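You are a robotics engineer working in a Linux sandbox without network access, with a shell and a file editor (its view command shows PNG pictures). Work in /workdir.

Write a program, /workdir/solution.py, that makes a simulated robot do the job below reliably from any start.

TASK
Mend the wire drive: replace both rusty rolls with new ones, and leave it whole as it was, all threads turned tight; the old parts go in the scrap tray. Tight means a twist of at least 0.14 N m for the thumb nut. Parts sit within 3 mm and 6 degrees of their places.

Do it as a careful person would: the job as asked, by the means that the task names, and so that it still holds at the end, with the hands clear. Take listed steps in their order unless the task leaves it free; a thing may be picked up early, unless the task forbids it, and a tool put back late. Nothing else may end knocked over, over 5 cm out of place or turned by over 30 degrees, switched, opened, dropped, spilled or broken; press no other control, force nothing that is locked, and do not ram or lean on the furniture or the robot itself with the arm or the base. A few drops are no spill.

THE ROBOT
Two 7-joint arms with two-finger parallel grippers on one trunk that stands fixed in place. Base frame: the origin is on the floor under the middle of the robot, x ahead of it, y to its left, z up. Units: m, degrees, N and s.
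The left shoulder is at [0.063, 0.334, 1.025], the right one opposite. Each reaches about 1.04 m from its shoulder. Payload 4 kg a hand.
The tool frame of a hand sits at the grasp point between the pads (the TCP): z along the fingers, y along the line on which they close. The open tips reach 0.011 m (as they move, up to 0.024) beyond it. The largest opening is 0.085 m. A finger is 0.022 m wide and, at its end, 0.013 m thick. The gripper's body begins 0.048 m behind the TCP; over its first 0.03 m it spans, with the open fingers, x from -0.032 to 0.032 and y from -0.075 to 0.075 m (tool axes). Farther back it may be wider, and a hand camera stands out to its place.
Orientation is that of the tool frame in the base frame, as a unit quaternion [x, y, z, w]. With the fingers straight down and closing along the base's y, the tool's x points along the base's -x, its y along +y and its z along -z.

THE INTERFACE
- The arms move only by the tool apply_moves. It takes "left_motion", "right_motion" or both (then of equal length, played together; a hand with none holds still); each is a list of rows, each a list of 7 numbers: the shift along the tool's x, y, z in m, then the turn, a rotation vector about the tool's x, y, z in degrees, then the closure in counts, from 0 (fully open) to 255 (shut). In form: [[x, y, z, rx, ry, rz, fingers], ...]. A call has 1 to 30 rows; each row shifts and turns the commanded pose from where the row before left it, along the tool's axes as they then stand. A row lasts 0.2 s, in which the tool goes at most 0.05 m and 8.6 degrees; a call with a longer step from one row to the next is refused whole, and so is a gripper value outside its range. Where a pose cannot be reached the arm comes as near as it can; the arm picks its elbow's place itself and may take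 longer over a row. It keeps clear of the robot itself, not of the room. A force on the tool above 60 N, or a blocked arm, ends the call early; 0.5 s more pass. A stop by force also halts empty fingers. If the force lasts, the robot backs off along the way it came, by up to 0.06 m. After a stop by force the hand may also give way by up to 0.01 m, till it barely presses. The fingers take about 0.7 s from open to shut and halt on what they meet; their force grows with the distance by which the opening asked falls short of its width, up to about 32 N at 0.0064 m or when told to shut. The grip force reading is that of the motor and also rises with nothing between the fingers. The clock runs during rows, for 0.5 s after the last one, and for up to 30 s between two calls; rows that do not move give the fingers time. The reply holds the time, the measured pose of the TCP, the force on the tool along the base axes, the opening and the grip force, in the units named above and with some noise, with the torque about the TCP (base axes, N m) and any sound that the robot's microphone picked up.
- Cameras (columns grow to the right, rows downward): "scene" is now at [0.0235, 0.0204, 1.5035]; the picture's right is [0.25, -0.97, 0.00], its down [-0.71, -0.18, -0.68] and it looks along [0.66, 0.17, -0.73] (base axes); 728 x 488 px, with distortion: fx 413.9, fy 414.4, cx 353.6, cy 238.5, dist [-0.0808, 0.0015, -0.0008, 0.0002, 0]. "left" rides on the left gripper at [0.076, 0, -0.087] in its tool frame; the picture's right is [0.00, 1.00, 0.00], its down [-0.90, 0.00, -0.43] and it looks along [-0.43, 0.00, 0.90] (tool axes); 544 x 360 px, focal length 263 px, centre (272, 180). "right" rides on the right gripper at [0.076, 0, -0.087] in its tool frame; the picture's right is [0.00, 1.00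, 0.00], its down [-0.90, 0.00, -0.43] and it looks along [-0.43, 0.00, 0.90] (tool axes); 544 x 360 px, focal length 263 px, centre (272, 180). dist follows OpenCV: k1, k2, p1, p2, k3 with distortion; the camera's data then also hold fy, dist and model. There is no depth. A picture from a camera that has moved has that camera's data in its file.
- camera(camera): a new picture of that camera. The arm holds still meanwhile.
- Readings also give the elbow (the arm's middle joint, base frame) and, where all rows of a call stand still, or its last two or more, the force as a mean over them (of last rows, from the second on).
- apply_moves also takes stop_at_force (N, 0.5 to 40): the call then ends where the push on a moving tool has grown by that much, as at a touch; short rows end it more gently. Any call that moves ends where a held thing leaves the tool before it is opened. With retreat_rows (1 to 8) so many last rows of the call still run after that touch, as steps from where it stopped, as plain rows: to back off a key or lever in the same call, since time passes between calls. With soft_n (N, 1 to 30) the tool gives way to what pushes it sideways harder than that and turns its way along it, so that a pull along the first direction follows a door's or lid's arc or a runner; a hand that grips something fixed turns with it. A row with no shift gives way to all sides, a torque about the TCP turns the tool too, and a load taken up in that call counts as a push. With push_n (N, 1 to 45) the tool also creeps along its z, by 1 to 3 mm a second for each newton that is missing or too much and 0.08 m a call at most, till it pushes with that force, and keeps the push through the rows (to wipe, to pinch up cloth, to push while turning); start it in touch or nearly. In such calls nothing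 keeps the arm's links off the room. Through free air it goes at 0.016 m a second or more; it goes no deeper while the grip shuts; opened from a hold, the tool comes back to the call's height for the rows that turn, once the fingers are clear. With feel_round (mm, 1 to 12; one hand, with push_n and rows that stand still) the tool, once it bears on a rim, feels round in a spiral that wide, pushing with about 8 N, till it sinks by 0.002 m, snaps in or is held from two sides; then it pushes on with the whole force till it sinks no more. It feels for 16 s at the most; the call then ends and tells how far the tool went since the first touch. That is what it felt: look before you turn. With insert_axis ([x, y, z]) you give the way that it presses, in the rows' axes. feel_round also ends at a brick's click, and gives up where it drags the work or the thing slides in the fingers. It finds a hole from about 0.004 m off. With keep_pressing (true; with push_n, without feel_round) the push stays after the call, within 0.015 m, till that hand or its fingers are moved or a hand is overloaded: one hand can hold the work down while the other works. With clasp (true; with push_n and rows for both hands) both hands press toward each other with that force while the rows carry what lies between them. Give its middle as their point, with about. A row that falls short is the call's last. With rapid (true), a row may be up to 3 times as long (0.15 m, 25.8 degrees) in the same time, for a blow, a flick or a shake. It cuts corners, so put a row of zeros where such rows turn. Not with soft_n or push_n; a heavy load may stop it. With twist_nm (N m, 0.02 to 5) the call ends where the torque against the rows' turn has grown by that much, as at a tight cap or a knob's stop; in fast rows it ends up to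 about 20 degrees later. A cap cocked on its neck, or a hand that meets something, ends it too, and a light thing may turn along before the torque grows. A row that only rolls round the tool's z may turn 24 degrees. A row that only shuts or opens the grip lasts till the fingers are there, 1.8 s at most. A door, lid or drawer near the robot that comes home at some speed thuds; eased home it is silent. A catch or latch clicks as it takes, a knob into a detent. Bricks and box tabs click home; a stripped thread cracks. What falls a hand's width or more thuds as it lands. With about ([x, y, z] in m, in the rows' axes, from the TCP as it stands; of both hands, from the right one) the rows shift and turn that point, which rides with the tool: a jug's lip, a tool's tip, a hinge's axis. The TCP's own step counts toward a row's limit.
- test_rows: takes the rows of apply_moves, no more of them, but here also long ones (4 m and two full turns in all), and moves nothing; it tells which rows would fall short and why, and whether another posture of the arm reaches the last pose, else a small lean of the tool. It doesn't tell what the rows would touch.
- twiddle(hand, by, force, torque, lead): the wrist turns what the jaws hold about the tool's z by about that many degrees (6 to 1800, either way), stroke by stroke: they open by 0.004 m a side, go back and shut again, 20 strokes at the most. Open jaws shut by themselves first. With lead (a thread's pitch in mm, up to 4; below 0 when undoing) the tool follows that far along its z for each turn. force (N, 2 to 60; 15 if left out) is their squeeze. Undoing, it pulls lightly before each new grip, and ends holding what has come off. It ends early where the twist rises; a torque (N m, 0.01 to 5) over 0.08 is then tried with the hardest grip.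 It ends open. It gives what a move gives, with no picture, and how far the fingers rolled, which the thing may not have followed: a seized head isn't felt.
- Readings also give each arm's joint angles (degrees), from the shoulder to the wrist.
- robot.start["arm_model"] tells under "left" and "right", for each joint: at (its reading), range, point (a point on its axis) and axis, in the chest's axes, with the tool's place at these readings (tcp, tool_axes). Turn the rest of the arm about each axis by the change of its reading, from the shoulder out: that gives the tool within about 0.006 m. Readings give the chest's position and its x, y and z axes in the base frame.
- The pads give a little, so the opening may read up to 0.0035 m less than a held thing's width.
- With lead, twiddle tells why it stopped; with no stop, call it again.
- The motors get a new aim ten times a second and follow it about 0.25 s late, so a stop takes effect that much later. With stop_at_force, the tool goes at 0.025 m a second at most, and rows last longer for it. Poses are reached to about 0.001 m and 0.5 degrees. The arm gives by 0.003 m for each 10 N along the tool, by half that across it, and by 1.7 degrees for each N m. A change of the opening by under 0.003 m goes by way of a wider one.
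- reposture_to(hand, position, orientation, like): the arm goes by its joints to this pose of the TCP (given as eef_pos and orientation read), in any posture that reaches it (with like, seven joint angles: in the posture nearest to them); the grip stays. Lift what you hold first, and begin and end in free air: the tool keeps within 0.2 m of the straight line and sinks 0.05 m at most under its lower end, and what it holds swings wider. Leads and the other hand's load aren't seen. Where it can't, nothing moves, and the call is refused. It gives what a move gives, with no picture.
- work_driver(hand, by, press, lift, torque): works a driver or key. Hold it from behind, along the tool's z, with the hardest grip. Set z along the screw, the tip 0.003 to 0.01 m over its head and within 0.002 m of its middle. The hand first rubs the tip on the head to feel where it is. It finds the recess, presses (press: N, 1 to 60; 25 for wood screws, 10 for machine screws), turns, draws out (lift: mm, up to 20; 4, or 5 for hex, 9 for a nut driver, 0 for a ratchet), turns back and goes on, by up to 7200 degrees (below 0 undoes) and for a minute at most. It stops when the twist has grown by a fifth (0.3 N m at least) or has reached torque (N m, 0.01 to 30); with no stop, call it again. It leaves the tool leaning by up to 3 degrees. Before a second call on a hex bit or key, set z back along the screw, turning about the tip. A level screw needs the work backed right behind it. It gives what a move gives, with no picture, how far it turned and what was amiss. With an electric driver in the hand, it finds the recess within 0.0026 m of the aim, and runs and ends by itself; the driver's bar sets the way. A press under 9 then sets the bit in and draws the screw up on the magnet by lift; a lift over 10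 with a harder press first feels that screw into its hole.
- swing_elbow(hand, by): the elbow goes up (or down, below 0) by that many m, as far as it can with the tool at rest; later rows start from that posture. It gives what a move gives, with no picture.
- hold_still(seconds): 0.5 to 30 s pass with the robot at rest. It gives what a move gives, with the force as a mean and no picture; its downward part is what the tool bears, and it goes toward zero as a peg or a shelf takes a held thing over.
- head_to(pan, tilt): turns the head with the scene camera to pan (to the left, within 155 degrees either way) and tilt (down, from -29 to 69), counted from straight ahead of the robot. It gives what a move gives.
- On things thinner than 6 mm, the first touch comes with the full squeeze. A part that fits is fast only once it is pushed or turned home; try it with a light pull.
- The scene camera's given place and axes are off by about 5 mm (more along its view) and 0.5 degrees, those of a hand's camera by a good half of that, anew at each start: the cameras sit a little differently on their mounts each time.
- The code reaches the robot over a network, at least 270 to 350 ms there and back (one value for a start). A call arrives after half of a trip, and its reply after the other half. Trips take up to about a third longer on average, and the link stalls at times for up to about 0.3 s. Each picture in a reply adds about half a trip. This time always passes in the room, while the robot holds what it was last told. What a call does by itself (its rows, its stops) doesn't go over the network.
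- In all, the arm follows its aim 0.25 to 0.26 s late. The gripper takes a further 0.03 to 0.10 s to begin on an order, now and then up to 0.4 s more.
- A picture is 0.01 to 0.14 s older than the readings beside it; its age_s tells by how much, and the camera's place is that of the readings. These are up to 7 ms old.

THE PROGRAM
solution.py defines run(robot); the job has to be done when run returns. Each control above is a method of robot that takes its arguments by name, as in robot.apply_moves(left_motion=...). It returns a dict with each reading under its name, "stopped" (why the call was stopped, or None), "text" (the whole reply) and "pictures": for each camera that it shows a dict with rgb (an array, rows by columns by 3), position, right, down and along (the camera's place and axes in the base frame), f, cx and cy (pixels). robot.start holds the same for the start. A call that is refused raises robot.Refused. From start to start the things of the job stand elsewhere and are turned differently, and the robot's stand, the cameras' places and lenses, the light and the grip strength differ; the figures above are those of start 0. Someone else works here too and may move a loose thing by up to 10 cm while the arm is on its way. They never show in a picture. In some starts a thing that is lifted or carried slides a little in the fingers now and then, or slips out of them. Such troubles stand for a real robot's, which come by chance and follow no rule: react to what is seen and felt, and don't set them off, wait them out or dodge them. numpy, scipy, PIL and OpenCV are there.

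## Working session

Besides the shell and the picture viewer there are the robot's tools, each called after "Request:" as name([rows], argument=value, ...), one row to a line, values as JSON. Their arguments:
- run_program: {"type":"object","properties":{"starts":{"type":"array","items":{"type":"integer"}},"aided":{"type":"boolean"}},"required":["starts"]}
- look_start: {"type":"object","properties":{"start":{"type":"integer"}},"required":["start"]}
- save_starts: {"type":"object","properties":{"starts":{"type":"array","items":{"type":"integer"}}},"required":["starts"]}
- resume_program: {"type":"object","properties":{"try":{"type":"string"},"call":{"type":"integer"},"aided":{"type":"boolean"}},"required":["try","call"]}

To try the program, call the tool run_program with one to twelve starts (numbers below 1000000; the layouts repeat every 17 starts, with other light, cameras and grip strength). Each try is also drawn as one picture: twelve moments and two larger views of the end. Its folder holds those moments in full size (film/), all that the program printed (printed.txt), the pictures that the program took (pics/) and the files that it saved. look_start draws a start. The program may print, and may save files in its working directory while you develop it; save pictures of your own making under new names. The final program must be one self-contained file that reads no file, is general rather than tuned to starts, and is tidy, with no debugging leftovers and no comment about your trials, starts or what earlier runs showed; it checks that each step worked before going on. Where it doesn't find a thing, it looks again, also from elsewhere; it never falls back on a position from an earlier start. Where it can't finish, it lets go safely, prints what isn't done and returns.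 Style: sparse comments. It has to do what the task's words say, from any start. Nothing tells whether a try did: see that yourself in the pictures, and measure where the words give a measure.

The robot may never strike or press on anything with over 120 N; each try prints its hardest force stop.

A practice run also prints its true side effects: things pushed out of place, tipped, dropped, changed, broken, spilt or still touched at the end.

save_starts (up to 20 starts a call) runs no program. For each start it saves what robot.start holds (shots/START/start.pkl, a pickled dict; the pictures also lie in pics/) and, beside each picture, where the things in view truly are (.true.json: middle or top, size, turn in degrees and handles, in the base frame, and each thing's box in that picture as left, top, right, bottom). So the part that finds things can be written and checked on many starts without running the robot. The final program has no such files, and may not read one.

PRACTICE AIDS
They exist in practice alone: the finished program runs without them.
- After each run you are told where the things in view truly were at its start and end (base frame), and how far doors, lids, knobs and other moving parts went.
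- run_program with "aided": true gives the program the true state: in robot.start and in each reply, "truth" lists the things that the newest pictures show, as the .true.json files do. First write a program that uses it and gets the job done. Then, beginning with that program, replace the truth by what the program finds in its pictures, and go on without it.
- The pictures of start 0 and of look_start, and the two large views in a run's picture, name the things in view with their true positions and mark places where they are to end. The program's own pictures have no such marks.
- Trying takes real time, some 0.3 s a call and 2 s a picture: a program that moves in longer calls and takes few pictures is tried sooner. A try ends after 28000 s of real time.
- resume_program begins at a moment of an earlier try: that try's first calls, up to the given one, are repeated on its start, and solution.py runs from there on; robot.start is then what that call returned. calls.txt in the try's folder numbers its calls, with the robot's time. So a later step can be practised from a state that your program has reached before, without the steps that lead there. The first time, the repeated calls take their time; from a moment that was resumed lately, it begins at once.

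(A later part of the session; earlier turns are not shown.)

```bash
cd /workdir; sed -n 1,330p parts/p5*.py
```

```text
class Thing:
    def __init__(self, kind, pose=None, stud=None):
        self.kind, self.pose = kind, pose
        self.stud = stud    # the bench y of its seat while it is mounted
        self.grip = None    # its pose in the tool frame while it is held
        self.width = 0
        self.sure = False   # whether the last picture showed how it is held
        self.failed = []    # tool orientations that did not get hold of it
        self.missed = None  # where a close look did not show it
        self.dragged = 0

    def span(self):
        """Its width between fingers that close level."""
        if self.kind is BAR:
            return float(np.ptp(self.points() @ unit(np.cross(EZ, self.pose.R[:, 0]))))
        return 2 * self.kind.radius

    def points(self, pose=None):
        solids = [part.points for part in self.kind.shape if not part.face]
        return place(pose or self.pose, lattice((-48, 48, -10, 10, -4, 4), 8) if self.kind is BAR else np.vstack(solids))


def cheapest(options, extra):
    """The option with the least sum of its own cost and extra(option); options are (cost, option)."""
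    best, least = None, 1e4
    for cost, option in sorted(options, key=lambda o: o[0]):
        if cost >= least:
            break
        cost += extra(option, least - cost)
        if cost < least:
            best, least = option, cost
    return best


class Workshop:
    """Looking, carrying, taking and setting down on the bench."""

    def __init__(self, robot):
        self.robot = robot
        self.readings = dict(robot.start)
        self.arms = [Arm(robot, side, self.readings) for side in ('left', 'right')]
        self.main = self.active = self.bench = self.ground = self.tray = None
        self.things = []

    # What stands where

    def left_end(self):
        table = (self.ground == 0).sum(0) > 15
        return max(0.3, self.bench.xy[0, table, 1].max(initial=0))

    def heights(self, ground, *without):
        bench = self.bench
        grid = np.maximum(ground, bench.drive).astype(np.float32)
        if self.tray:
            grid[bench.footprint(place(self.tray, TRAY[0].points))] = 0.03
            grid[bench.footprint(place(self.tray, box(-59, 59, -49, 49, 0, 0)))] = 0.004
        for thing in self.things:
            if thing.pose and thing not in without and all(thing is not arm.held for arm in self.arms):
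                bench.paint(grid, thing.points(), thing.points()[:, 2].max() - bench.z)
        return grid

    def backdrop(self):
        """Heights that keep the hand off the leaflets behind the drive."""
        return np.clip((self.bench.xy[..., 0] - 0.125) * 2.5, 0, 0.3).astype(np.float32)

    def airspace(self):
        """The height over each cell that is free for travel."""
        known = self.heights(np.clip(np.nan_to_num(self.ground, nan=0.06), 0.02, None))
        return grow(np.maximum(known, self.backdrop()), 11) + 0.012

    def depths(self, grid, points):
        return self.bench.read(grid, points) + self.bench.z - points[:, 2]

    def in_tray(self, point):
        return self.tray is not None and (abs(local(self.tray, point)) < [0.055, 0.045, 0.04]).all()

    # Moving

    def awkwardness(self, arm, pose):
        """What a pose costs the arm: infinite where it is out of reach."""
        if norm(pose.p - 0.31 * pose.R[:, 2] - arm.shoulder) > 0.745:
            return math.inf
        joints, miss = arm.solve(pose)
        if miss > 0.001 or abs(joints[6]) > 155:
            return math.inf
        cost = (joints[6] / 130) ** 4 + abs(joints[6] - arm.wrist) / 400 + max(0, 25 - joints[3]) / 20
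        # Turning the wrist one way swings the elbow out, so that way is spared near the bench's end.
        reach = max(local(self.bench.pose, p)[1] for p in (pose.p, pose.p - 0.31 * pose.R[:, 2])) - self.left_end()
        return cost + np.clip(reach / 0.1 + 2.3, 0, 1) * max(0, joints[6]) / 40 + max(0, reach + 0.06) * 100

    def hand_points(self, arm):
        points = list(gripper_points(arm.width))
        return np.vstack(points + ([arm.held.points(arm.held.grip)] if arm.held else []))

    def travel(self, arm, goal, opening=None):
        """Takes the hand to a pose, low but clear of all that stands on the bench."""
        points, airspace = self.hand_points(arm), self.airspace()
        if opening is not None:
            points = np.vstack([points, *gripper_points(opening)])
        for _ in range(3):
            path = [arm.pose] + arm.path(goal)
            xy = np.array([pose.p[:2] for pose in path])
            needed = np.array([pose.p[2] + self.depths(airspace, place(pose, points)).max() for pose in path])
            apart = np.linalg.norm(xy[:, None] - xy, axis=2)
            lows = (needed - 1.5 * np.maximum(apart - 0.025, 0)).max(1)
            path = [raised(pose, max(0, z - pose.p[2])) for pose, z in zip(path, lows)]
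            if opening is not None and opening > arm.width + 0.003 and path[0].p[2] > arm.pose.p[2] + 0.005:
                arm.move(path.pop(0))
            if opening is not None:
                arm.set_fingers(opening)
            arm.send(arm.steps(path + [goal]))
            if norm(arm.pose.p - goal.p) < 0.006 and norm(rotvec(arm.pose.R.T @ goal.R)) < 0.05:
                return
        raise Again('the hand did not get where it should')

    def use(self, arm):
        """Makes room for an arm by drawing the other one back."""
        if arm is self.active:
            return arm
        other = self.arms[1 - self.arms.index(arm)]
        side = -1 if arm.side == 'right' else 1
        corners = [(x, y) for x in (-0.18, 0.05) for y in ((-0.33, 0.28) if arm is self.main else (0, 0.33 * side))]
        busy = np.vstack([np.linspace(arm.shoulder, self.bench.point(*c), 20) for c in corners])[:, :2]
        room = lambda p: min(0.3, np.linalg.norm(busy - p[:2], axis=1).min())
        now = other.pose
        if room(now.p) < 0.3 or now.p[2] < self.bench.z + 0.2:
            spots = [other.shoulder * [1, 1, 0] + turn(EZ, a) @ EX * r + EZ * (self.bench.z + 0.33)
                     for a in range(-70, 71, 10) for r in (0.33, 0.4, 0.47)]
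            spots = [p for p in spots if (local(self.bench.pose, p)[:2] < [-0.12, 0.25]).all()]
            options = [(-40 * room(p) + 6 * norm(p - now.p), Pose(p, downward(yaw))) for p in spots for yaw in range(0, 360, 45)]
            goal = cheapest(options, lambda pose, _: self.awkwardness(other, pose))
            if goal:
                self.travel(other, goal)
        self.active = arm
        return arm

    def arm_for(self, point):
        nearer = min(self.arms, key=lambda arm: arm.distance(point) + 0.05 * (arm is not self.main))
        arm = self.use(self.main if self.main.distance(point) < 0.8 else nearer)
        if not arm.calibrated:
            views = [self.look(arm, self.bench.point(0.02, 0, 0.06), 0.3)]
            views.append(self.look(arm, self.bench.point(0.02, 0, 0.06), 0.26, unlike=views))
            fit(HOUSING, self.bench.pose, views, [2e-4] * 6, (8, 6, 4, 2, 2), calibrate=True)
            arm.calibrated = True
        return arm

    # Looking

    def snap(self, arm):
        """A picture by the hand's camera; it also updates the map, and the pose of what the hand holds."""
        reply = arm.call('camera', camera=arm.side)
        view = View(reply['pictures'][arm.side], arm.camera, arm.pose, arm.width)
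        if arm.held:
            self.regard(arm.held, view)
            view.cover(view.hidden, arm.held.points(compose(view.tool, arm.held.grip)), 4)
        if self.main.calibrated:
            self.note_ground(view)
        return view

    def note_ground(self, view):
        ground = self.bench.ground([view])
        self.ground = np.where(np.isnan(ground), self.ground, ground)

    def regard(self, thing, view):
        tool, grip = view.tool, thing.grip
        spread = [0.004, 0.001, 0.004, 0.01, 0.02 if thing.kind is NUT else 0.15, 0.01]

        def attempt(dx, dz, lean):
            start = compose(tool, Pose(grip.p + [dx, 0, dz], turn(EY, lean) @ grip.R))
            found = fit(thing.kind.shape, start, [view], spread, (7, 5, 3, 2, 2), axes=tool.R)
            return found._replace(score=0) if thing.kind is NUT and filled(NUT, found.pose, [view]) < 0.3 else found

        best = attempt(0, 0, 0)
        if best.score < 0.6:
            slid = [attempt(dx, dz, lean) for dx in (-0.005, 0, 0.005) for dz in (0, 0.005) for lean in (-18, 0, 18)]
            best = max([best._replace(score=best.score + 0.05)] + slid, key=lambda f: f.score)
        thing.sure = best.score > 0.5
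        if thing.sure:
            grip = relative(tool, best.pose)
            thing.grip = Pose(grip.p * [1, 0, 1], grip.R)

    def look(self, arm, point, distance=0.2, unlike=(), yaw=None):
        """A picture of a point from a handy direction, and another one than that of the views in unlike."""
        points, airspace = self.hand_points(arm), self.airspace()
        heights = self.heights(np.zeros_like(self.bench.drive))
        outward = np.cross(unit((point - arm.shoulder) * [1, 1, 0]), EZ)
        options = []
        for a in range(0, 360, 20):
            for lean in (0, -14):
                for out in (0, 12, 24, 36):
                    R = turn(outward, out) @ downward(a, lean)
                    sight = R @ LINE_OF_SIGHT
                    pose = Pose(point - sight * distance - R @ HAND_CAMERA, R)
                    cost = (angle(sight, -EZ) / 30) ** 2 + (angle(R[:, 2], -EZ) / 35) ** 2
                    cost += sum(3 * max(0, 1 - angle(sight, point - v.pose().p) / 30) for v in unlike)
                    if yaw is not None:
                        cost += angle(R[:, 0], downward(yaw)[:, 0]) / 10
                    options.append((cost, pose))

        def extra(pose, budget):
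            ray = np.linspace(point, place(pose, HAND_CAMERA), 30)[4:]
            cost = 200 * max(0, self.depths(airspace, place(pose, points)).max()) + 100 * max(0, self.depths(heights, ray).max() + 0.01)
            return cost if cost > budget else cost + self.awkwardness(arm, pose)

        goal = cheapest(options, extra)
        if goal is None:
            raise Again('no way to look there')
        self.travel(arm, goal, None if arm.held else 0.085)
        return self.snap(arm)

    def sweep(self):
        """Points from which the whole work place is seen."""
        return [self.bench.point(x, y) for x, y in ((-0.06, 0.17), (-0.1, -0.03), (-0.07, -0.22), (0.07, -0.2), (0.07, 0.17), (0.03, 0))]

    def taken(self, thing, point):
        """Whether what shows at this point is something else than the thing looked for."""
        x, y, z = local(self.bench.pose, point)
        if thing.kind is RUSTY and self.in_tray(point) or not (-0.24 < x < 0.2 and -0.005 < z < 0.125):
            return True
        if thing.kind is NUT and z < cv2.erode(self.bench.drive, np.ones((3, 3)))[tuple(self.bench.cells(point))] - 0.004:
            return True
        return any(other is not thing and other.kind is thing.kind and other.pose
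                   and norm(other.pose.p - point) < (0.03 if other.stud is not None else 0.015) for other in self.things)

    def guesses(self, thing, view, thorough=True):
        """Yields poses at which a view may show the thing: first those where it lies flat, then any others."""
        kind = thing.kind
        away = lambda pose: min(norm((pose.p - thing.pose.p)[:2]), 0.2) if thing.pose else 0

        def ranked(fits, least):
            poses = []
            for found in sorted(fits, key=lambda f: away(f.pose) - f.score):
                if found.score > least and not self.taken(thing, found.pose.p) and all(norm(found.pose.p - p.p) > 0.01 for p in poses):
                    poses.append(found.pose)
            return poses[:3]

        candidates = self.bench.candidates(kind, view)
        known = [thing.pose] if thing.pose else []
        seats = [compose(self.bench.pose, seat(kind, y)) for y in ([0] if kind is BAR else [] if kind is NUT else STUDS)]
        yield from ranked([examine(kind, pose, [view]) for pose in candidates + known + seats], 0.3)
        if thorough:
            poses = [pose for group in (self.bench.patches(kind, view), candidates)
                     for pose in sorted((p for p in group if not self.taken(thing, p.p)), key=away)[:3]]
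            yield from ranked([examine(kind, pose, [view], thorough=True) for pose in poses], 0.4)

    def settled(self, thing, pose, views):
        """A fitted pose made exact where the thing lies flat, on the table or in its seat."""
        kind = thing.kind
        up = EZ if pose.R[2, 2] > 0 else -EZ
        if kind is BAR and thing.pose and pose.R[:, 0] @ thing.pose.R[:, 0] < 0:
            pose = Pose(pose.p, pose.R @ turn(EZ, 180))
        if angle(pose.R[:, 2], up) > (9 if kind in (NUT, BAR) else 4) or kind is BAR and abs(pose.R[2, 0]) > 0.05:
            return pose
        pose, spread = Pose(pose.p, swing(pose.R[:, 2], up) @ pose.R), [0.003, 0.003, 0.003, 1e-4, 1e-4, 0.05]
        for y in [0] if kind is BAR else STUDS:
            mounted = compose(self.bench.pose, seat(kind, y))
            if norm((mounted.p - pose.p)[:2]) < 0.003 and abs(mounted.p[2] - pose.p[2]) < 0.002:
                return mounted
        if abs(pose.p[2] - kind.half - self.bench.z) < 0.0025:
            pose, spread[2] = raised(pose, self.bench.z + kind.half - pose.p[2]), 1e-4
        return fit(kind.shape, pose, views, spread, (3, 2, 2)).pose

    def confirm(self, thing, guess, view, lenient):
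        """Takes a close look at a guess. Where it is the thing, notes its pose and returns the arm and the views."""
        kind, arm = thing.kind, self.arm_for(guess.p)
        if view.camera is not arm.camera or norm(view.pose().p - guess.p) > 0.24:
            view = self.look(arm, guess.p)
            guess = next((g for g in self.guesses(thing, view) if norm(g.p - guess.p) < 0.04), guess)
        views = [view, self.look(arm, guess.p, unlike=[view])]
        found = examine(kind, guess, views)
        if found.score < 0.68 or tilt_of(found.pose) > 7:
            found = max((examine(kind, g, views, thorough=True) for g in (guess, found.pose)), key=lambda f: f.score)
        expected = thing.pose and norm(found.pose.p - thing.pose.p) < 0.006
        if found.score < (0.48 if lenient or expected else 0.55) or self.taken(thing, found.pose.p):
            return None
        thing.pose = self.settled(thing, found.pose, views)
        return arm, views

    def locate(self, thing):
        """Finds a thing: first where it was last known, then all over the work place, from several sides."""
        points = self.sweep() + [self.bench.point(-0.08, -0.34), self.bench.point(-0.08, 0.27)]
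        looks = [(point, 0.33) for point in points] * 2
        if thing.pose:
            below = thing.pose.p.copy()
            below[2] = min(below[2], self.bench.z + self.bench.read(self.bench.drive, below) + 0.01)
            looks = [(below, 0.2), (below, 0.32)] + looks
        wrong, seen = [], []
        for point, distance in looks:
            arm = self.arm_for(point) if distance < 0.3 else self.use(self.main)
            try:
                view = self.look(arm, point, distance, [v for p, v in seen if p is point])
                seen.append((point, view))
                lenient = len(seen) > len(looks) - len(points)
                for guess in self.guesses(thing, view):
                    if sum(norm(guess.p - p) < 0.02 for p in wrong) < 1 + lenient:
                        wrong.append(guess.p)
                        found = self.confirm(thing, guess, view, lenient)
                        if found:
                            return found
            except Again:
                continue
        raise Failure(f'a {thing.kind.name} is nowhere to be seen')

    # Taking and setting down

    def clash(self, arm, heights, pads, body):
        """A cost function for tool poses: how far the pads and the rest of the hand come into things, or near them."""
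        tight, wide, far = grow(heights, 3), grow(heights, 7), grow(heights, 13)
        backdrop, solid = self.backdrop(), grow(self.bench.drive, 3)

        def cost(pose, budget):
            near, rest = place(pose, pads), place(pose, body)
            if max(self.depths(solid, near).max(), self.depths(solid, rest).max()) > 0:
                return math.inf
            total = 0
            for grid, points, margin, weight in ((tight, near, 0, 12), (wide, near, 0, 1.5), (far, near, 0, 0.5),
                                                 (wide, rest, 0.003, 12), (far, rest, 0.003, 1), (backdrop, rest, 0, 8)):
                depth = np.clip(self.depths(grid, points) + margin, 0, 0.004) / 0.004
                total += weight * math.sqrt(depth.sum() / 20)
            return total if total > budget else total + self.awkwardness(arm, pose)

        return cost

    def surroundings(self, thing, views):
        """The heights of all that stands around a thing."""
        ground = np.nan_to_num(self.bench.ground(views, [other.points() for other in self.things if other.pose]))
        propped = thing.stud is None and thing.pose.p[2] > self.bench.z + thing.kind.half + 0.002
        board = propped and self.bench.find(BOARD, 'white', views, rear=0.14)
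        for peg in PEGS if board else []:
            self.bench.paint(ground, place(board, peg), 0.021)
```

```bash
cd /workdir; sed -n 331,540p parts/p5*.py
```

```text
        return self.heights(ground, thing)

    def grasps(self, thing):
        """Tool poses at which a thing may be taken, with their costs."""
        kind, axis, width = thing.kind, thing.pose.R[:, 2], thing.span()
        middle = thing.pose.p + axis * (0.003 if kind is NUT else 0)
        deepest = 0.008 if kind is NUT or tilt_of(thing.pose) > 10 else kind.half - 0.0007
        lines = [unit(np.cross(EZ, thing.pose.R[:, 0] if kind is BAR else axis)) * s for s in (1, -1)]
        if kind is BAR:
            axis = np.cross(thing.pose.R[:, 0], lines[0])
            deepest = 0.002 if width < 0.014 else deepest
        else:
            compass = [self.bench.pose.R @ turn(EZ, a) @ EX for a in range(0, 360, 15)]
            lines = [unit(d - axis * (axis @ d)) for d in compass if abs(axis @ d) < 0.18] + [d for d in lines if norm(d) > 0.5]
        options = []
        for y in lines:
            plumb = unit(y * y[2] - EZ)
            square = math.degrees(math.atan2(np.cross(plumb, -axis) @ y, plumb @ -axis))
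            for lean in {0, 10, 20, 30, 45, -10, -20, -30, -45, round(float(np.clip(square, -45, 45)))}:
                z = turn(y, lean) @ plumb
                R = np.c_[np.cross(y, z), y, z]
                askew = angle(z, -axis)
                cost = 0.0015 * lean ** 2 + 20 * abs(y[2]) + sum(4 * (norm(rotvec(R.T @ old)) < 0.4) for old in thing.failed)
                if kind is not RUSTY:
                    cost += 3 * (askew > 3) + 0.2 * max(0, askew - 25)
                aside = -np.sign(R[2, 0]) * min(0.006, abs(lean) / 6000)
                points = [(0, middle - R[:, 0] * aside)]
                if kind is BAR:
                    points += [(3 + abs(x) * 100, place(thing.pose, [x, 0, 0])) for x in (-0.036, -0.02, 0.02, 0.036)]
                else:
                    points += [(4, middle + R[:, 0] * x) for x in (-0.005, 0.005)]
                options += [(cost + extra + 500 * (deepest - depth), Pose(point - z * (finger_tip(width) - depth), R))
                            for depth in np.arange(deepest, 0, -0.001) for extra, point in points]
        return options

    def plan_grasp(self, arm, thing, views):
        """The best grasp; a thing that lies too cramped for any is first drawn out."""
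        heights, options = self.surroundings(thing, views), self.grasps(thing)
        clash = self.clash(arm, heights, *gripper_points(thing.span() + 0.011, thing.span()))
        grasp = cheapest(options, clash)
        if grasp and (thing.stud is not None or thing.dragged > 2
                      or clash(grasp, -1) < (14 if thing.kind is BAR or thing.failed else 30)):
            return grasp
        easy = [pose for _, pose in sorted(options, key=lambda o: o[0])[:40]]
        self.drag(arm, thing, heights, lambda way: min(clash(Pose(pose.p + way, pose.R), -1) for pose in easy))
        raise Again(f'there was no room to take the {thing.kind.name}')

    def drag(self, arm, thing, heights, cramped):
        """Draws a thing along under the shut fingertips, the way that leaves it least cramped."""
        bench, points = self.bench, thing.points()
        floor = points[:, 2].min() - bench.z
        fixed = np.where(self.heights(np.zeros_like(heights), thing) == self.heights(np.zeros_like(heights), *self.things), 1, 0.2)
        blocked = (abs(heights - floor) > 0.005) * fixed + (bench.xy[..., 0] < -0.18)
        outward = unit((thing.pose.p - bench.point(0.02, 0)) * [1, 1, 0])
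        ways = [turn(EZ, a) @ EX * length for a in range(0, 360, 20) for length in (0.025, 0.045)]
        way = min(ways, key=lambda way: 100 * sum(bench.read(blocked, points + way * t).mean() for t in (0.3, 0.6, 1))
                  + min(cramped(way), 40) + 200 * (norm(way) - way @ outward))
        top = thing.pose.p.copy()
        top[2] = points[np.linalg.norm((points - top)[:, :2], axis=1) < 0.021, 2].max()
        turns = [(0.002 * lean ** 2, downward(a, lean)) for a in range(0, 360, 15) for lean in (0, 12, -12, 24, -24)]
        options = [(cost, Pose(top - R[:, 2] * finger_tip(0) + EZ * 0.011 * abs(R[2, 0]), R)) for cost, R in turns]
        press = cheapest(options, self.clash(arm, heights, *gripper_points(0)))
        thing.dragged += 1
        if press:
            self.travel(arm, raised(press, 0.03), 0)
            arm.settle(raised(press, 0.015), 0.001)
            arm.shift(EZ * -0.03, stop_at_force=3)
            if arm.pose.p[2] < press.p[2] + 0.005:
                arm.send([STILL] * 3 + [[*way @ arm.pose.R / 15, 0, 0, 0]] * 15, push_n=7)
                thing.pose = Pose(thing.pose.p + way, thing.pose.R)
            arm.shift(EZ * 0.04)

    def hold(self, arm, thing):
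        """Notes that the shut fingers hold the thing."""
        on_edge = thing.kind is BAR and 0.0045 < arm.width < 0.011
        if not (on_edge or -0.005 < arm.width - 2 * thing.kind.radius < 0.003):
            raise Again(f'the fingers did not close on the {thing.kind.name}')
        grip = relative(arm.pose, thing.pose)
        axis = unit(grip.R[:, 2] * (EY if on_edge else EX + EZ))
        thing.grip, thing.width = Pose(grip.p * [1, 0, 1], swing(grip.R[:, 2], axis) @ grip.R), arm.width
        arm.held = thing

    def recheck(self, arm, thing, views):
        """A last look from just above a thing. Where that misled before, the other views are believed."""
        view = self.snap(arm)
        found = examine(thing.kind, thing.pose, [view])
        if found.score > 0.4 and norm(np.cross(found.pose.p - thing.pose.p, unit(thing.pose.p - view.pose().p))) < 0.004:
            thing.pose = self.settled(thing, examine(thing.kind, thing.pose, views + [view]).pose, views + [view])
        elif thing.missed is None or norm(thing.missed - thing.pose.p) > 0.004:
            thing.missed = thing.pose.p
            raise Again(f'the {thing.kind.name} does not show where it was')

    def grab(self, thing, found=None):
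        """Takes a thing up from wherever it lies; returns the arm that holds it."""
        arm, views = found or self.locate(thing)
        kind, before = thing.kind, thing.pose
        grasp = self.plan_grasp(arm, thing, views)
        self.travel(arm, raised(grasp, 0.05), thing.span() + 0.011)
        self.recheck(arm, thing, views)
        spin = swing(before.R[:, 0] * [1, 1, 0], thing.pose.R[:, 0] * [1, 1, 0]) if kind is BAR else np.eye(3)
        grasp = Pose(grasp.p + thing.pose.p - before.p, (spin if np.trace(spin) > 2.9 else np.eye(3)) @ grasp.R)
        thing.failed.append(grasp.R)
        arm.move(raised(grasp, 0.022), stop_at_force=5)
        arm.settle(raised(grasp, 0.022), 0.0006)
        arm.shift(EZ * (grasp.p[2] - arm.pose.p[2]), stop_at_force=4)
        if arm.pose.p[2] - grasp.p[2] > 0.004:
            raise Again(f'the fingers met something beside the {kind.name}')
        arm.fingers(0)
        self.hold(arm, thing)
        self.lift(arm, thing)
        thing.failed, thing.missed, thing.dragged = [], None, 0
        return arm

    def lift(self, arm, thing):
        x, y, z = local(self.bench.pose, thing.pose.p)
        beside = np.array([x, y]) - np.clip([x, y], [-0.04, -0.095], [0.084, 0.095])
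        reach = 0.05 if thing.kind is BAR else thing.kind.radius
        if z < PLATE - 0.01 and norm(beside) < reach + 0.016:
            way = [EZ * 0.008, self.bench.pose.R[:, :2] @ unit(beside) * 0.018, EZ * 0.025]
        else:
            way = [EZ * (max(0.008, STUD_TIP + 0.006 + thing.kind.half - z) if z > PLATE else 0.03)]
        for by in way:
            if arm.shift(by, stop_at_force=7):
                arm.send([STILL])
                arm.shift(EZ * -0.05, stop_at_force=3)
                arm.fingers(thing.width + 0.008)
                raise Again(f'the {thing.kind.name} is caught on something')
        thing.stud = None
        self.snap(arm)

    def plan_release(self, arm, spots, heights):
        """The tool pose that sets the held thing down on one of the spots; spots are (cost, point)."""
        thing = arm.held
        pads, body = gripper_points(thing.width + 0.009, thing.width)
        pads = np.vstack([pads, thing.points(thing.grip)])
        axis = thing.grip.R[:, 2]
        level = round(float(np.clip(math.degrees(math.atan2(axis[0], -axis[2])), -45, 45)))
        yaw = math.degrees(rotvec(self.bench.pose.R)[2])
        # A bar held on its edge is let go leaning, so that it lies down.
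        cants = (33, -33) if abs(axis[1]) > 0.7 else (0,)
        level = 0 if len(cants) > 1 else level
        options = []
        for lean in {0, 10, 20, 30, 40, -10, -20, -30, -40, level}:
            for R in (downward(yaw + a, lean) @ turn(EX, cant) for a in range(0, 360, 15) for cant in cants):
                tilt = angle(R @ axis, EZ)
                cost = 0.001 * lean ** 2 + (0.25 * tilt if thing.kind is NUT else 0.1 * min(tilt, 180 - tilt))
                offset = R @ thing.grip.p * [1, 1, 0] + EZ * ((pads @ R[2]).min() - 0.0005)
                options += [(cost + extra, Pose(point - offset, R)) for extra, point in spots]
        clash = self.clash(arm, heights, pads, body)
        roomy = grow(heights, 25)

        def extra(pose, budget):
            crowded = 0 if thing.kind is RUSTY else 4 * np.mean(self.depths(roomy, thing.points(compose(pose, thing.grip))) > 0)
            return crowded + clash(pose, budget - crowded)

        goal = cheapest(options, extra)
        if goal is None:
            raise Failure(f'no place to set the {thing.kind.name} down')
        return goal

    def release(self, arm, goal):
        """Lowers the held thing till it touches, lets go and draws back; returns a view of it."""
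        thing = arm.held
        arm.move(raised(goal, 0.012), stop_at_force=4)
        arm.shift(EZ * (goal.p[2] - 0.006 - arm.pose.p[2]), stop_at_force=3)
        thing.pose = compose(arm.pose, thing.grip)
        arm.fingers(thing.width + 0.009)
        arm.shift(EZ * 0.05)
        return self.snap(arm)

    def room(self):
        """For each cell, how far the bare table goes on around it."""
        free = self.heights(np.nan_to_num(self.ground, nan=1)) == 0
        return cv2.distanceTransform(free.astype(np.uint8), cv2.DIST_L2, 5) * Bench.CELL

    def free_spots(self, arm):
        bench = self.bench
        cost = 150 * np.maximum(0, 0.05 - self.room())
        cost += 25 * abs(bench.xy[..., 0] + 0.12) + 9 * abs(bench.xy[..., 1] - local(bench.pose, arm.pose.p)[1])
        for thing in self.things:
            if thing.pose and thing is not arm.held:
                cost += 40 * np.maximum(0, 0.09 - np.linalg.norm((bench.points(0) - thing.pose.p)[..., :2], axis=2))
        for user in {arm, self.main}:
            cost += 60 * np.maximum(0, np.linalg.norm((bench.points(0) - user.shoulder)[..., :2], axis=2) - 0.68)
        spots = []
        for _ in range(6):
            at = np.unravel_index(cost.argmin(), cost.shape)
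            spots.append((cost[at], bench.point(*bench.xy[at])))
            cost[np.linalg.norm(bench.xy - bench.xy[at], axis=2) < 0.02] = math.inf
        return spots

    def set_aside(self, arm):
        """Sets the held thing down on a free patch of the table."""
        thing = arm.held
        for _ in range(3):
            goal = self.plan_release(arm, self.free_spots(arm), self.heights(np.nan_to_num(self.ground, nan=0.05)))
            spot, before = place(goal, thing.grip.p), self.room()
            self.travel(arm, raised(goal, 0.05))
            self.snap(arm)
            if self.bench.read(self.room(), spot) > min(0.035, self.bench.read(before, spot) - 0.008):
                break
        view = self.release(arm, goal)
        found = examine(thing.kind, thing.pose, [view])
        if found.score > 0.45:
            thing.pose = self.settled(thing, found.pose, [view])
        else:
            self.locate(thing)
```

```bash
cd /workdir; cat parts/p6*.py
```

```text
PITCH = 0.001
STROKE = 300
TIGHT = 0.19


class Job(Workshop):
    def __init__(self, robot):
        super().__init__(robot)
        self.nuts = [Thing(NUT, stud=y) for y in STUDS]
        self.bar = Thing(BAR, stud=0)
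        self.rusty = [Thing(RUSTY, stud=y) for y in STUDS]
        self.new = [Thing(NEW) for _ in STUDS]
        self.things = [*self.nuts, self.bar, *self.rusty, *self.new]
        self.scrapped = []

    def steps(self):
        sides = list(zip(('left', 'right'), STUDS, self.nuts, self.rusty, self.new))
        return ([('find the drive', self.find_bench), ('measure the drive', self.measure), ('look over the bench', self.survey)]
                + [(f'take the {side} thumb nut off', self.take_off_nut, nut, y) for side, y, nut, _, _ in sides]
                + [('take the keeper bar off', self.take_off_bar)]
                + [(f'put the {side} rusty roll in the scrap tray', self.scrap, roll) for side, _, _, roll, _ in sides]
                + [(f'fit the {side} new roll', self.mount, roll, y) for side, y, _, _, roll in sides]
                + [('put the keeper bar back', self.mount, self.bar, 0)]
                + [(f'screw the {side} thumb nut on tight', self.screw_on, nut, y) for side, y, nut, _, _ in sides]
                + [('check the work', self.inspect)])

    def attempt(self, step, *arguments):
        for _ in range(12):
            try:
                return step(*arguments)
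            except Again as trouble:
                print(f'Trying again: {trouble}.')
                reason = trouble
                self.free_hands()
        raise Failure(reason)

    def free_hands(self):
        for arm in self.arms:
            try:
                if arm.held:
                    self.set_aside(arm)
            except Again as trouble:
                print(f'While setting it down, {trouble}.')
            if arm.held:
                arm.shift(EZ * -0.2, stop_at_force=3)
                arm.held.pose = compose(arm.pose, arm.held.grip)
            if arm.closure == 255:
                arm.fingers(arm.width + 0.009)
            if self.bench and arm.pose.p[2] < self.bench.z + 0.13:
                arm.shift(EZ * min(0.05, self.bench.z + 0.135 - arm.pose.p[2]), stop_at_force=8)

    # Getting to know the place

    def find_bench(self):
        cameras = {arm.side: arm for arm in self.arms}
        pan, tilt = self.readings['head pan, tilt']
        for by in [None] * (self.bench is None) + [0, -30, 30, -60, 60]:
            pictures = self.robot.start['pictures']
            if by is not None:
                self.arms[0].call('head_to', pan=float(np.clip(pan + by, -150, 150)), tilt=tilt)
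                pictures = self.arms[0].call('camera', camera='scene')['pictures']
            for name, picture in sorted(pictures.items(), reverse=True):
                arm = cameras.get(name)
                view = View(picture, arm.camera, arm.pose, arm.width) if arm else View(picture, Camera(name))
                pose = find_drive(view, 0.48 if arm else 0.4)
                if pose:
                    return self.adopt(pose)
            if by == 0:
                for arm, side in zip(self.arms, (1, -1)):
                    arm.shift(unit((arm.shoulder - arm.pose.p) * [1, 1, 0]) * max(0, arm.distance(arm.pose.p) - 0.36), stop_at_force=10)
        raise Failure('the wire drive is nowhere to be seen')

    def adopt(self, pose):
        self.bench = Bench(pose)
        self.ground = np.full(self.bench.drive.shape, np.nan, np.float32)
        self.main = self.main or min(self.arms, key=lambda arm: max(arm.distance(self.bench.point(0, y)) for y in STUDS))
        for thing in self.things:
            if thing.stud is not None:
                thing.pose = compose(pose, seat(thing.kind, thing.stud))

    def measure(self):
        """Views from all round give both the drive's exact place and the camera's on the hand."""
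        arm = self.use(self.main)
        views = []
        for _ in range(3):
            views.append(self.look(arm, self.bench.point(-0.01, 0, 0.06), 0.3, views))
            pose = find_drive(views[-1], 0.35)
            if pose and norm(pose.p - self.bench.pose.p) < 0.06:
                break
        else:
            self.find_bench()
            raise Again('the drive is not where it seemed to be')
        self.adopt(pose)
        yaw = math.degrees(rotvec(pose.R)[2])
        for a in (270, 225, 135, 90):
            views.append(self.look(arm, self.bench.point(0.012, 0, 0.07), 0.2, views[-1:], yaw + a))
        found = fit(WORN_DRIVE, pose, views, [0.01, 0.01, 0.01, 1e-4, 1e-4, 0.05], (10, 8, 6, 4, 3, 2, 2), calibrate=True)
        if found.score < 0.45:
            arm.camera.mount[:] = 0
            raise Again('the views of the drive do not agree')
        arm.calibrated = True
        self.adopt(found.pose)
        for view in views[::-1]:
            self.note_ground(view)

    def survey(self):
        points = self.sweep()
        for point in points[2::-1] + points[3:]:
            view = self.look(self.main, point, 0.33)
            self.tray = self.bench.find(TRAY, 'red', [view]) or self.tray
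            for roll in self.new:
                if roll.pose is None:
                    roll.pose = next((g for g in self.guesses(roll, view, False) if examine(NEW, g, [view]).score > 0.55), None)
            if point is points[0] and self.tray and all(roll.pose for roll in self.new):
                break
        for roll in self.new:
            if roll.pose is None:
                self.locate(roll)

    # Taking apart

    def over_stud(self, y, height, wrist):
        """The upright tool pose on a stud's axis with the wrist at this angle."""
        pose = Pose(self.bench.point(0, y, height), downward(180))
        for _ in range(2):
            pose = Pose(pose.p, pose.R @ turn(EZ, wrist - self.main.solve(pose)[0][6]))
        return pose

    def regrip(self, arm, pose, back):
        """Lets go of the nut, rolls the hand back to a pose and takes hold again."""
        arm.held = None
        arm.set_fingers(0.037)
        if back:
            arm.send([STILL] + arm.roll(back))
        arm.send(arm.nudge(pose, 0.8))
        arm.fingers(0)
        if abs(arm.width - 0.025) > 0.004:
            raise Again('the fingers did not close on the thumb nut')

    def holds_on(self, arm):
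        """Whether the nut in the fingers resists a light pull."""
        start = arm.pose.p[2]
        for _ in range(6):
            arm.send([[0, 0, -0.0027, 0, 0, 0]] + [STILL] * 3)
            if arm.pose.p[2] - start > 0.004:
                return False
            if arm.reading('force')[2] < -4:
                break
        return True

    def unscrew(self, nut, y):
        arm = self.use(self.main)
        height = nut.pose.p[2] - self.bench.z
        grasp = self.over_stud(y, height + finger_tip(0.025) - 0.005, STROKE / 2)
        self.travel(arm, raised(grasp, 0.025), 0.037)
        arm.settle(raised(grasp, 0.022), 0.0006)
        arm.shift(EZ * (grasp.p[2] - arm.pose.p[2]), stop_at_force=5)
        lead = PITCH * STROKE / 360
        for stroke in range(14):
            rise = min(stroke * lead, NUT.seat + 0.006 - height)
            self.regrip(arm, raised(grasp, rise), STROKE if stroke else 0)
            below = arm.pose.p[2] - self.bench.z - height - rise
            arm.send(arm.roll(-STROKE, -lead))
            if not self.holds_on(arm):
                nut.pose, nut.stud = Pose(arm.pose.p - EZ * below, np.eye(3)), None
                self.hold(arm, nut)
                return self.lift(arm, nut)
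        raise Again('the thumb nut does not come off')

    def on_stud(self, nut):
        """The y of the stud on which a nut stands, if any."""
        x, y, z = local(self.bench.pose, nut.pose.p)
        return next((s for s in STUDS if math.hypot(x, y - s) < 0.003 and z > NUT.seat - 0.003 and tilt_of(nut.pose) < 8), None)

    def grab(self, thing, found=None):
        if thing.kind is NUT:
            found = self.locate(thing)
            if self.on_stud(thing) is not None:
                self.unscrew(thing, self.on_stud(thing))
                return self.main
        return super().grab(thing, found)

    def take_off_nut(self, nut, y):
        if nut.stud is None:
            self.grab(nut)
        else:
            nut.stud = None
            self.unscrew(nut, y)
        self.set_aside(self.active)

    def take_off_bar(self):
        self.set_aside(self.grab(self.bar))

    def check_tray(self, arm):
        """Finds the tray anew; returns the poses of the rusty rolls in it."""
        looks = [(point, 0.33) for point in self.sweep()]
        if self.tray:
            looks = [(self.tray.p, 0.23), (self.tray.p, 0.33)] + looks
        for point, distance in looks:
            view = self.look(arm, point, distance)
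            tray = self.bench.find(TRAY, 'red', [view])
            if tray and (distance > 0.3 or norm(tray.p - point) > 0.04):
                view = self.look(arm, tray.p, 0.23)
                tray = self.bench.find(TRAY, 'red', [view])
            if tray:
                self.tray = tray
                return self.rolls_in_tray(view)
        raise Failure('the scrap tray is nowhere to be seen')

    def rolls_in_tray(self, view):
        guesses = self.bench.candidates(RUSTY, view) + [roll.pose for roll in self.rusty]
        poses = []
        for found in sorted((examine(RUSTY, g, [view]) for g in guesses if self.in_tray(g.p)), key=lambda f: -f.score):
            if found.score > 0.35 and self.in_tray(found.pose.p) and all(norm(found.pose.p - p.p) > 0.012 for p in poses):
                poses.append(found.pose)
        for roll, pose in zip(self.scrapped, poses):
            roll.pose = pose
        return poses

    def scrap(self, roll):
        if roll.stud is None and len(self.check_tray(self.use(self.main))) > len(self.scrapped):
            return self.scrapped.append(roll)
        arm = self.grab(roll)
        if arm is not self.main:
            self.set_aside(arm)
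            arm = self.grab(roll)
        for _ in range(4):
            spots = [(50 * (abs(x) + abs(y)), place(self.tray, [x, y, 0.004])) for x in (-0.032, -0.025, 0.025, 0.032) for y in (0, -0.02, 0.02)]
            goal = self.plan_release(arm, spots, self.heights(np.zeros_like(self.ground)))
            self.travel(arm, raised(goal, 0.05))
            found = fit(TRAY, self.tray, [self.snap(arm)], [0.01, 0.01, 1e-4, 1e-4, 1e-4, 0.1])
            if found.score > 0.4 and norm(found.pose.p - self.tray.p) < 0.003:
                break
            self.check_tray(arm)
        else:
            raise Again('the scrap tray is not where it was')
        view = self.release(arm, goal)
        if len(self.rolls_in_tray(view)) <= len(self.scrapped) and len(self.check_tray(arm)) <= len(self.scrapped):
            raise Again('the rusty roll is not in the tray')
        self.scrapped.append(roll)

    # Putting together

    def well_held(self, thing):
        (x, _, z), askew = thing.grip.p, angle(thing.grip.R[:, 2], -EZ)
        overlap = finger_tip(thing.width) - z + thing.kind.half
        return thing.sure and askew < 4 and abs(x) < (0.004 if thing.kind is NUT else 0.007) and 0.004 < overlap < 2 * thing.kind.half + 0.002

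    def fetch(self, thing):
        """Gets a thing square into the main hand, if need be by setting it down and taking it anew."""
        for _ in range(6):
            arm = self.grab(thing)
            if arm is self.main and self.well_held(thing):
                return arm
            self.set_aside(arm)
        raise Failure(f'the {thing.kind.name} cannot be taken squarely')

    def present(self, arm, y, R):
        """Holds the thing level just over the studs; returns the tool's height with the thing in its seat."""
        thing = arm.held

        def seated():
            axis = R @ thing.grip.R[:, 2]
            level = swing(axis, EZ) @ R if angle(axis, EZ) > 1.5 else R
            return Pose(self.bench.point(0, y, thing.kind.seat) - level @ thing.grip.p, level)

        clear = STUD_TIP + thing.kind.half - thing.kind.seat
        self.travel(arm, raised(seated(), clear + 0.016))
        grip = thing.grip
        self.snap(arm)
        if not thing.sure or norm(thing.grip.p - grip.p) < 0.002:
            thing.grip, thing.sure = grip, True
        if not self.well_held(thing):
            raise Again(f'the {thing.kind.name} has slid in the fingers')
        arm.move(raised(seated(), clear + 0.004), stop_at_force=4)
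        arm.settle(raised(seated(), clear + 0.004))
        return seated().p[2]

    def mount(self, thing, y):
        """Slides a roll or the bar down the studs."""
        arm, kind = self.fetch(thing), thing.kind
        yaw = math.degrees(rotvec(self.bench.pose.R)[2])
        turned_round = lambda R: kind is BAR and R @ thing.grip.R[:, 0] @ self.bench.pose.R[:, 1] < 0
        options = [(3 * turned_round(R), Pose(self.bench.point(0, y, 0.13), R)) for R in (downward(yaw + 90), downward(yaw - 90))]
        R = cheapest(options, lambda pose, _: self.awkwardness(arm, pose)).R
        for _ in range(3):
            home = self.present(arm, y, R)
            arm.shift(EZ * (home - 0.005 - arm.pose.p[2]), stop_at_force=5)
            if arm.pose.p[2] > home + 0.002:
                arm.send([STILL] * 3, push_n=8, feel_round=2.5)
            if arm.pose.p[2] < home + 0.002:
                break
            arm.shift(EZ * 0.025, stop_at_force=7)
        else:
            raise Again(f'the {kind.name} does not go on')
        arm.fingers(thing.width + 0.009)
        thing.pose = compose(self.bench.pose, seat(kind, y))
        arm.shift(EZ * 0.05, stop_at_force=7)
        if not self.is_seated(thing, y, [self.snap(arm)]):
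            raise Again(f'the {kind.name} does not sit in its place')
        thing.stud = y

    def is_seated(self, thing, y, views):
        home = compose(self.bench.pose, seat(thing.kind, y))
        shape, spread = thing.kind.shape, [0.001, 0.001, 0.004, 0.1, 0.1, 0.05]
        if thing.kind is NUT:
            shape, spread = shape[:1], [3e-4, 3e-4, 0.004, 1e-4, 1e-4, 1e-4]
        for _ in range(4):
            found = fit(shape, home, views, spread)
            if found.score > 0.4 and norm(found.pose.p - home.p) < 0.0024 and tilt_of(found.pose) < 5:
                return True
            views = views + [self.look(self.main, home.p, 0.18, views)]
        return False

    def screw_on(self, nut, y):
        arm = self.fetch(nut)
        R = self.over_stud(y, 0.12, -STROKE / 2).R
        for tries in range(4):
            home = self.present(arm, y, R)
            arm.shift(EZ * (home - arm.pose.p[2]), stop_at_force=4)
            if tries:
                arm.send([STILL] * 3, push_n=6, feel_round=2)
            arm.send(arm.roll(240, pace=8), push_n=5, twist_nm=0.12, about=[float(nut.grip.p[0]), 0, 0])
            if self.holds_on(arm):
                break
            arm.shift(EZ * 0.015, stop_at_force=7)
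        else:
            raise Again('the thumb nut does not take the thread')
        lead, height = PITCH * STROKE / 360, NUT.seat + finger_tip(0.025) - 0.005
        nut.pose = compose(self.bench.pose, raised(seat(NUT, y), 0.005))
        start = self.over_stud(y, height, -STROKE / 2)
        for stroke in range(14):
            turned = (math.degrees(rotvec(start.R.T @ arm.pose.R)[2]) + 20) % 360 - 20
            self.regrip(arm, raised(start, max(0, 0.0055 - stroke * lead)), -turned or -1)
            if arm.send(arm.roll(STROKE, lead, 22.5 if stroke < 5 else 10), twist_nm=0.1) and self.tighten(arm):
                break
        else:
            raise Again('the thumb nut does not get tight')
        arm.fingers(0.037)
        arm.shift(EZ * 0.035, stop_at_force=7)
        if not self.is_seated(nut, y, [self.snap(arm)]):
            raise Again('the thumb nut is not all the way down')
        nut.pose, nut.stud = compose(self.bench.pose, seat(NUT, y)), y

    def tighten(self, arm):
        """Turns on in small steps till the twist says tight; False where the nut runs free or the wrist at its end."""
        twists = []
        while len(twists) < 20 and arm.wrist < 168:
            arm.send(arm.roll(3))
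            twists.append(arm.twist(2))
            if twists[-1] > TIGHT and arm.twist(3) > TIGHT - 0.01:
                return True
            if len(twists) > 2 and twists[-1] < 0.05:
                return False
        # A weak grip slides round the nut below that mark; the twist that it keeps up then has to do.
        return len(twists) == 20 and np.mean(sorted(twists)[-10:]) > TIGHT - 0.03

    def inspect(self):
        arm = self.use(self.main)
        count = len(self.check_tray(arm))
        if count < 2:
            count = max(count, len(self.rolls_in_tray(self.look(arm, self.tray.p, 0.2, [self.snap(arm)]))))
        self.scrapped = self.scrapped[:count]
        for roll in self.rusty:
            if roll not in self.scrapped:
                self.scrap(roll)
        views = [self.look(arm, self.bench.point(0, 0, 0.08), 0.22)]
        for nut in self.nuts:
            if not self.is_seated(nut, nut.stud, views):
                raise Failure('a thumb nut is not in its place')

    def withdraw(self):
        self.free_hands()
        if self.active:
            self.look(self.active, self.bench.point(-0.12, 0), 0.36)


def run(robot):
    job = Job(robot)
    steps = job.steps()
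    try:
        while steps:
            job.attempt(*steps[0][1:])
            print(f'Done: {steps.pop(0)[0]}.')
    except Exception as trouble:
        print(f'Stopped: {trouble}. Not done: {"; ".join(step[0] for step in steps)}.')
    try:
        job.withdraw()
    except Exception as trouble:
        print(f'The hand could not be drawn back: {trouble}.')
```

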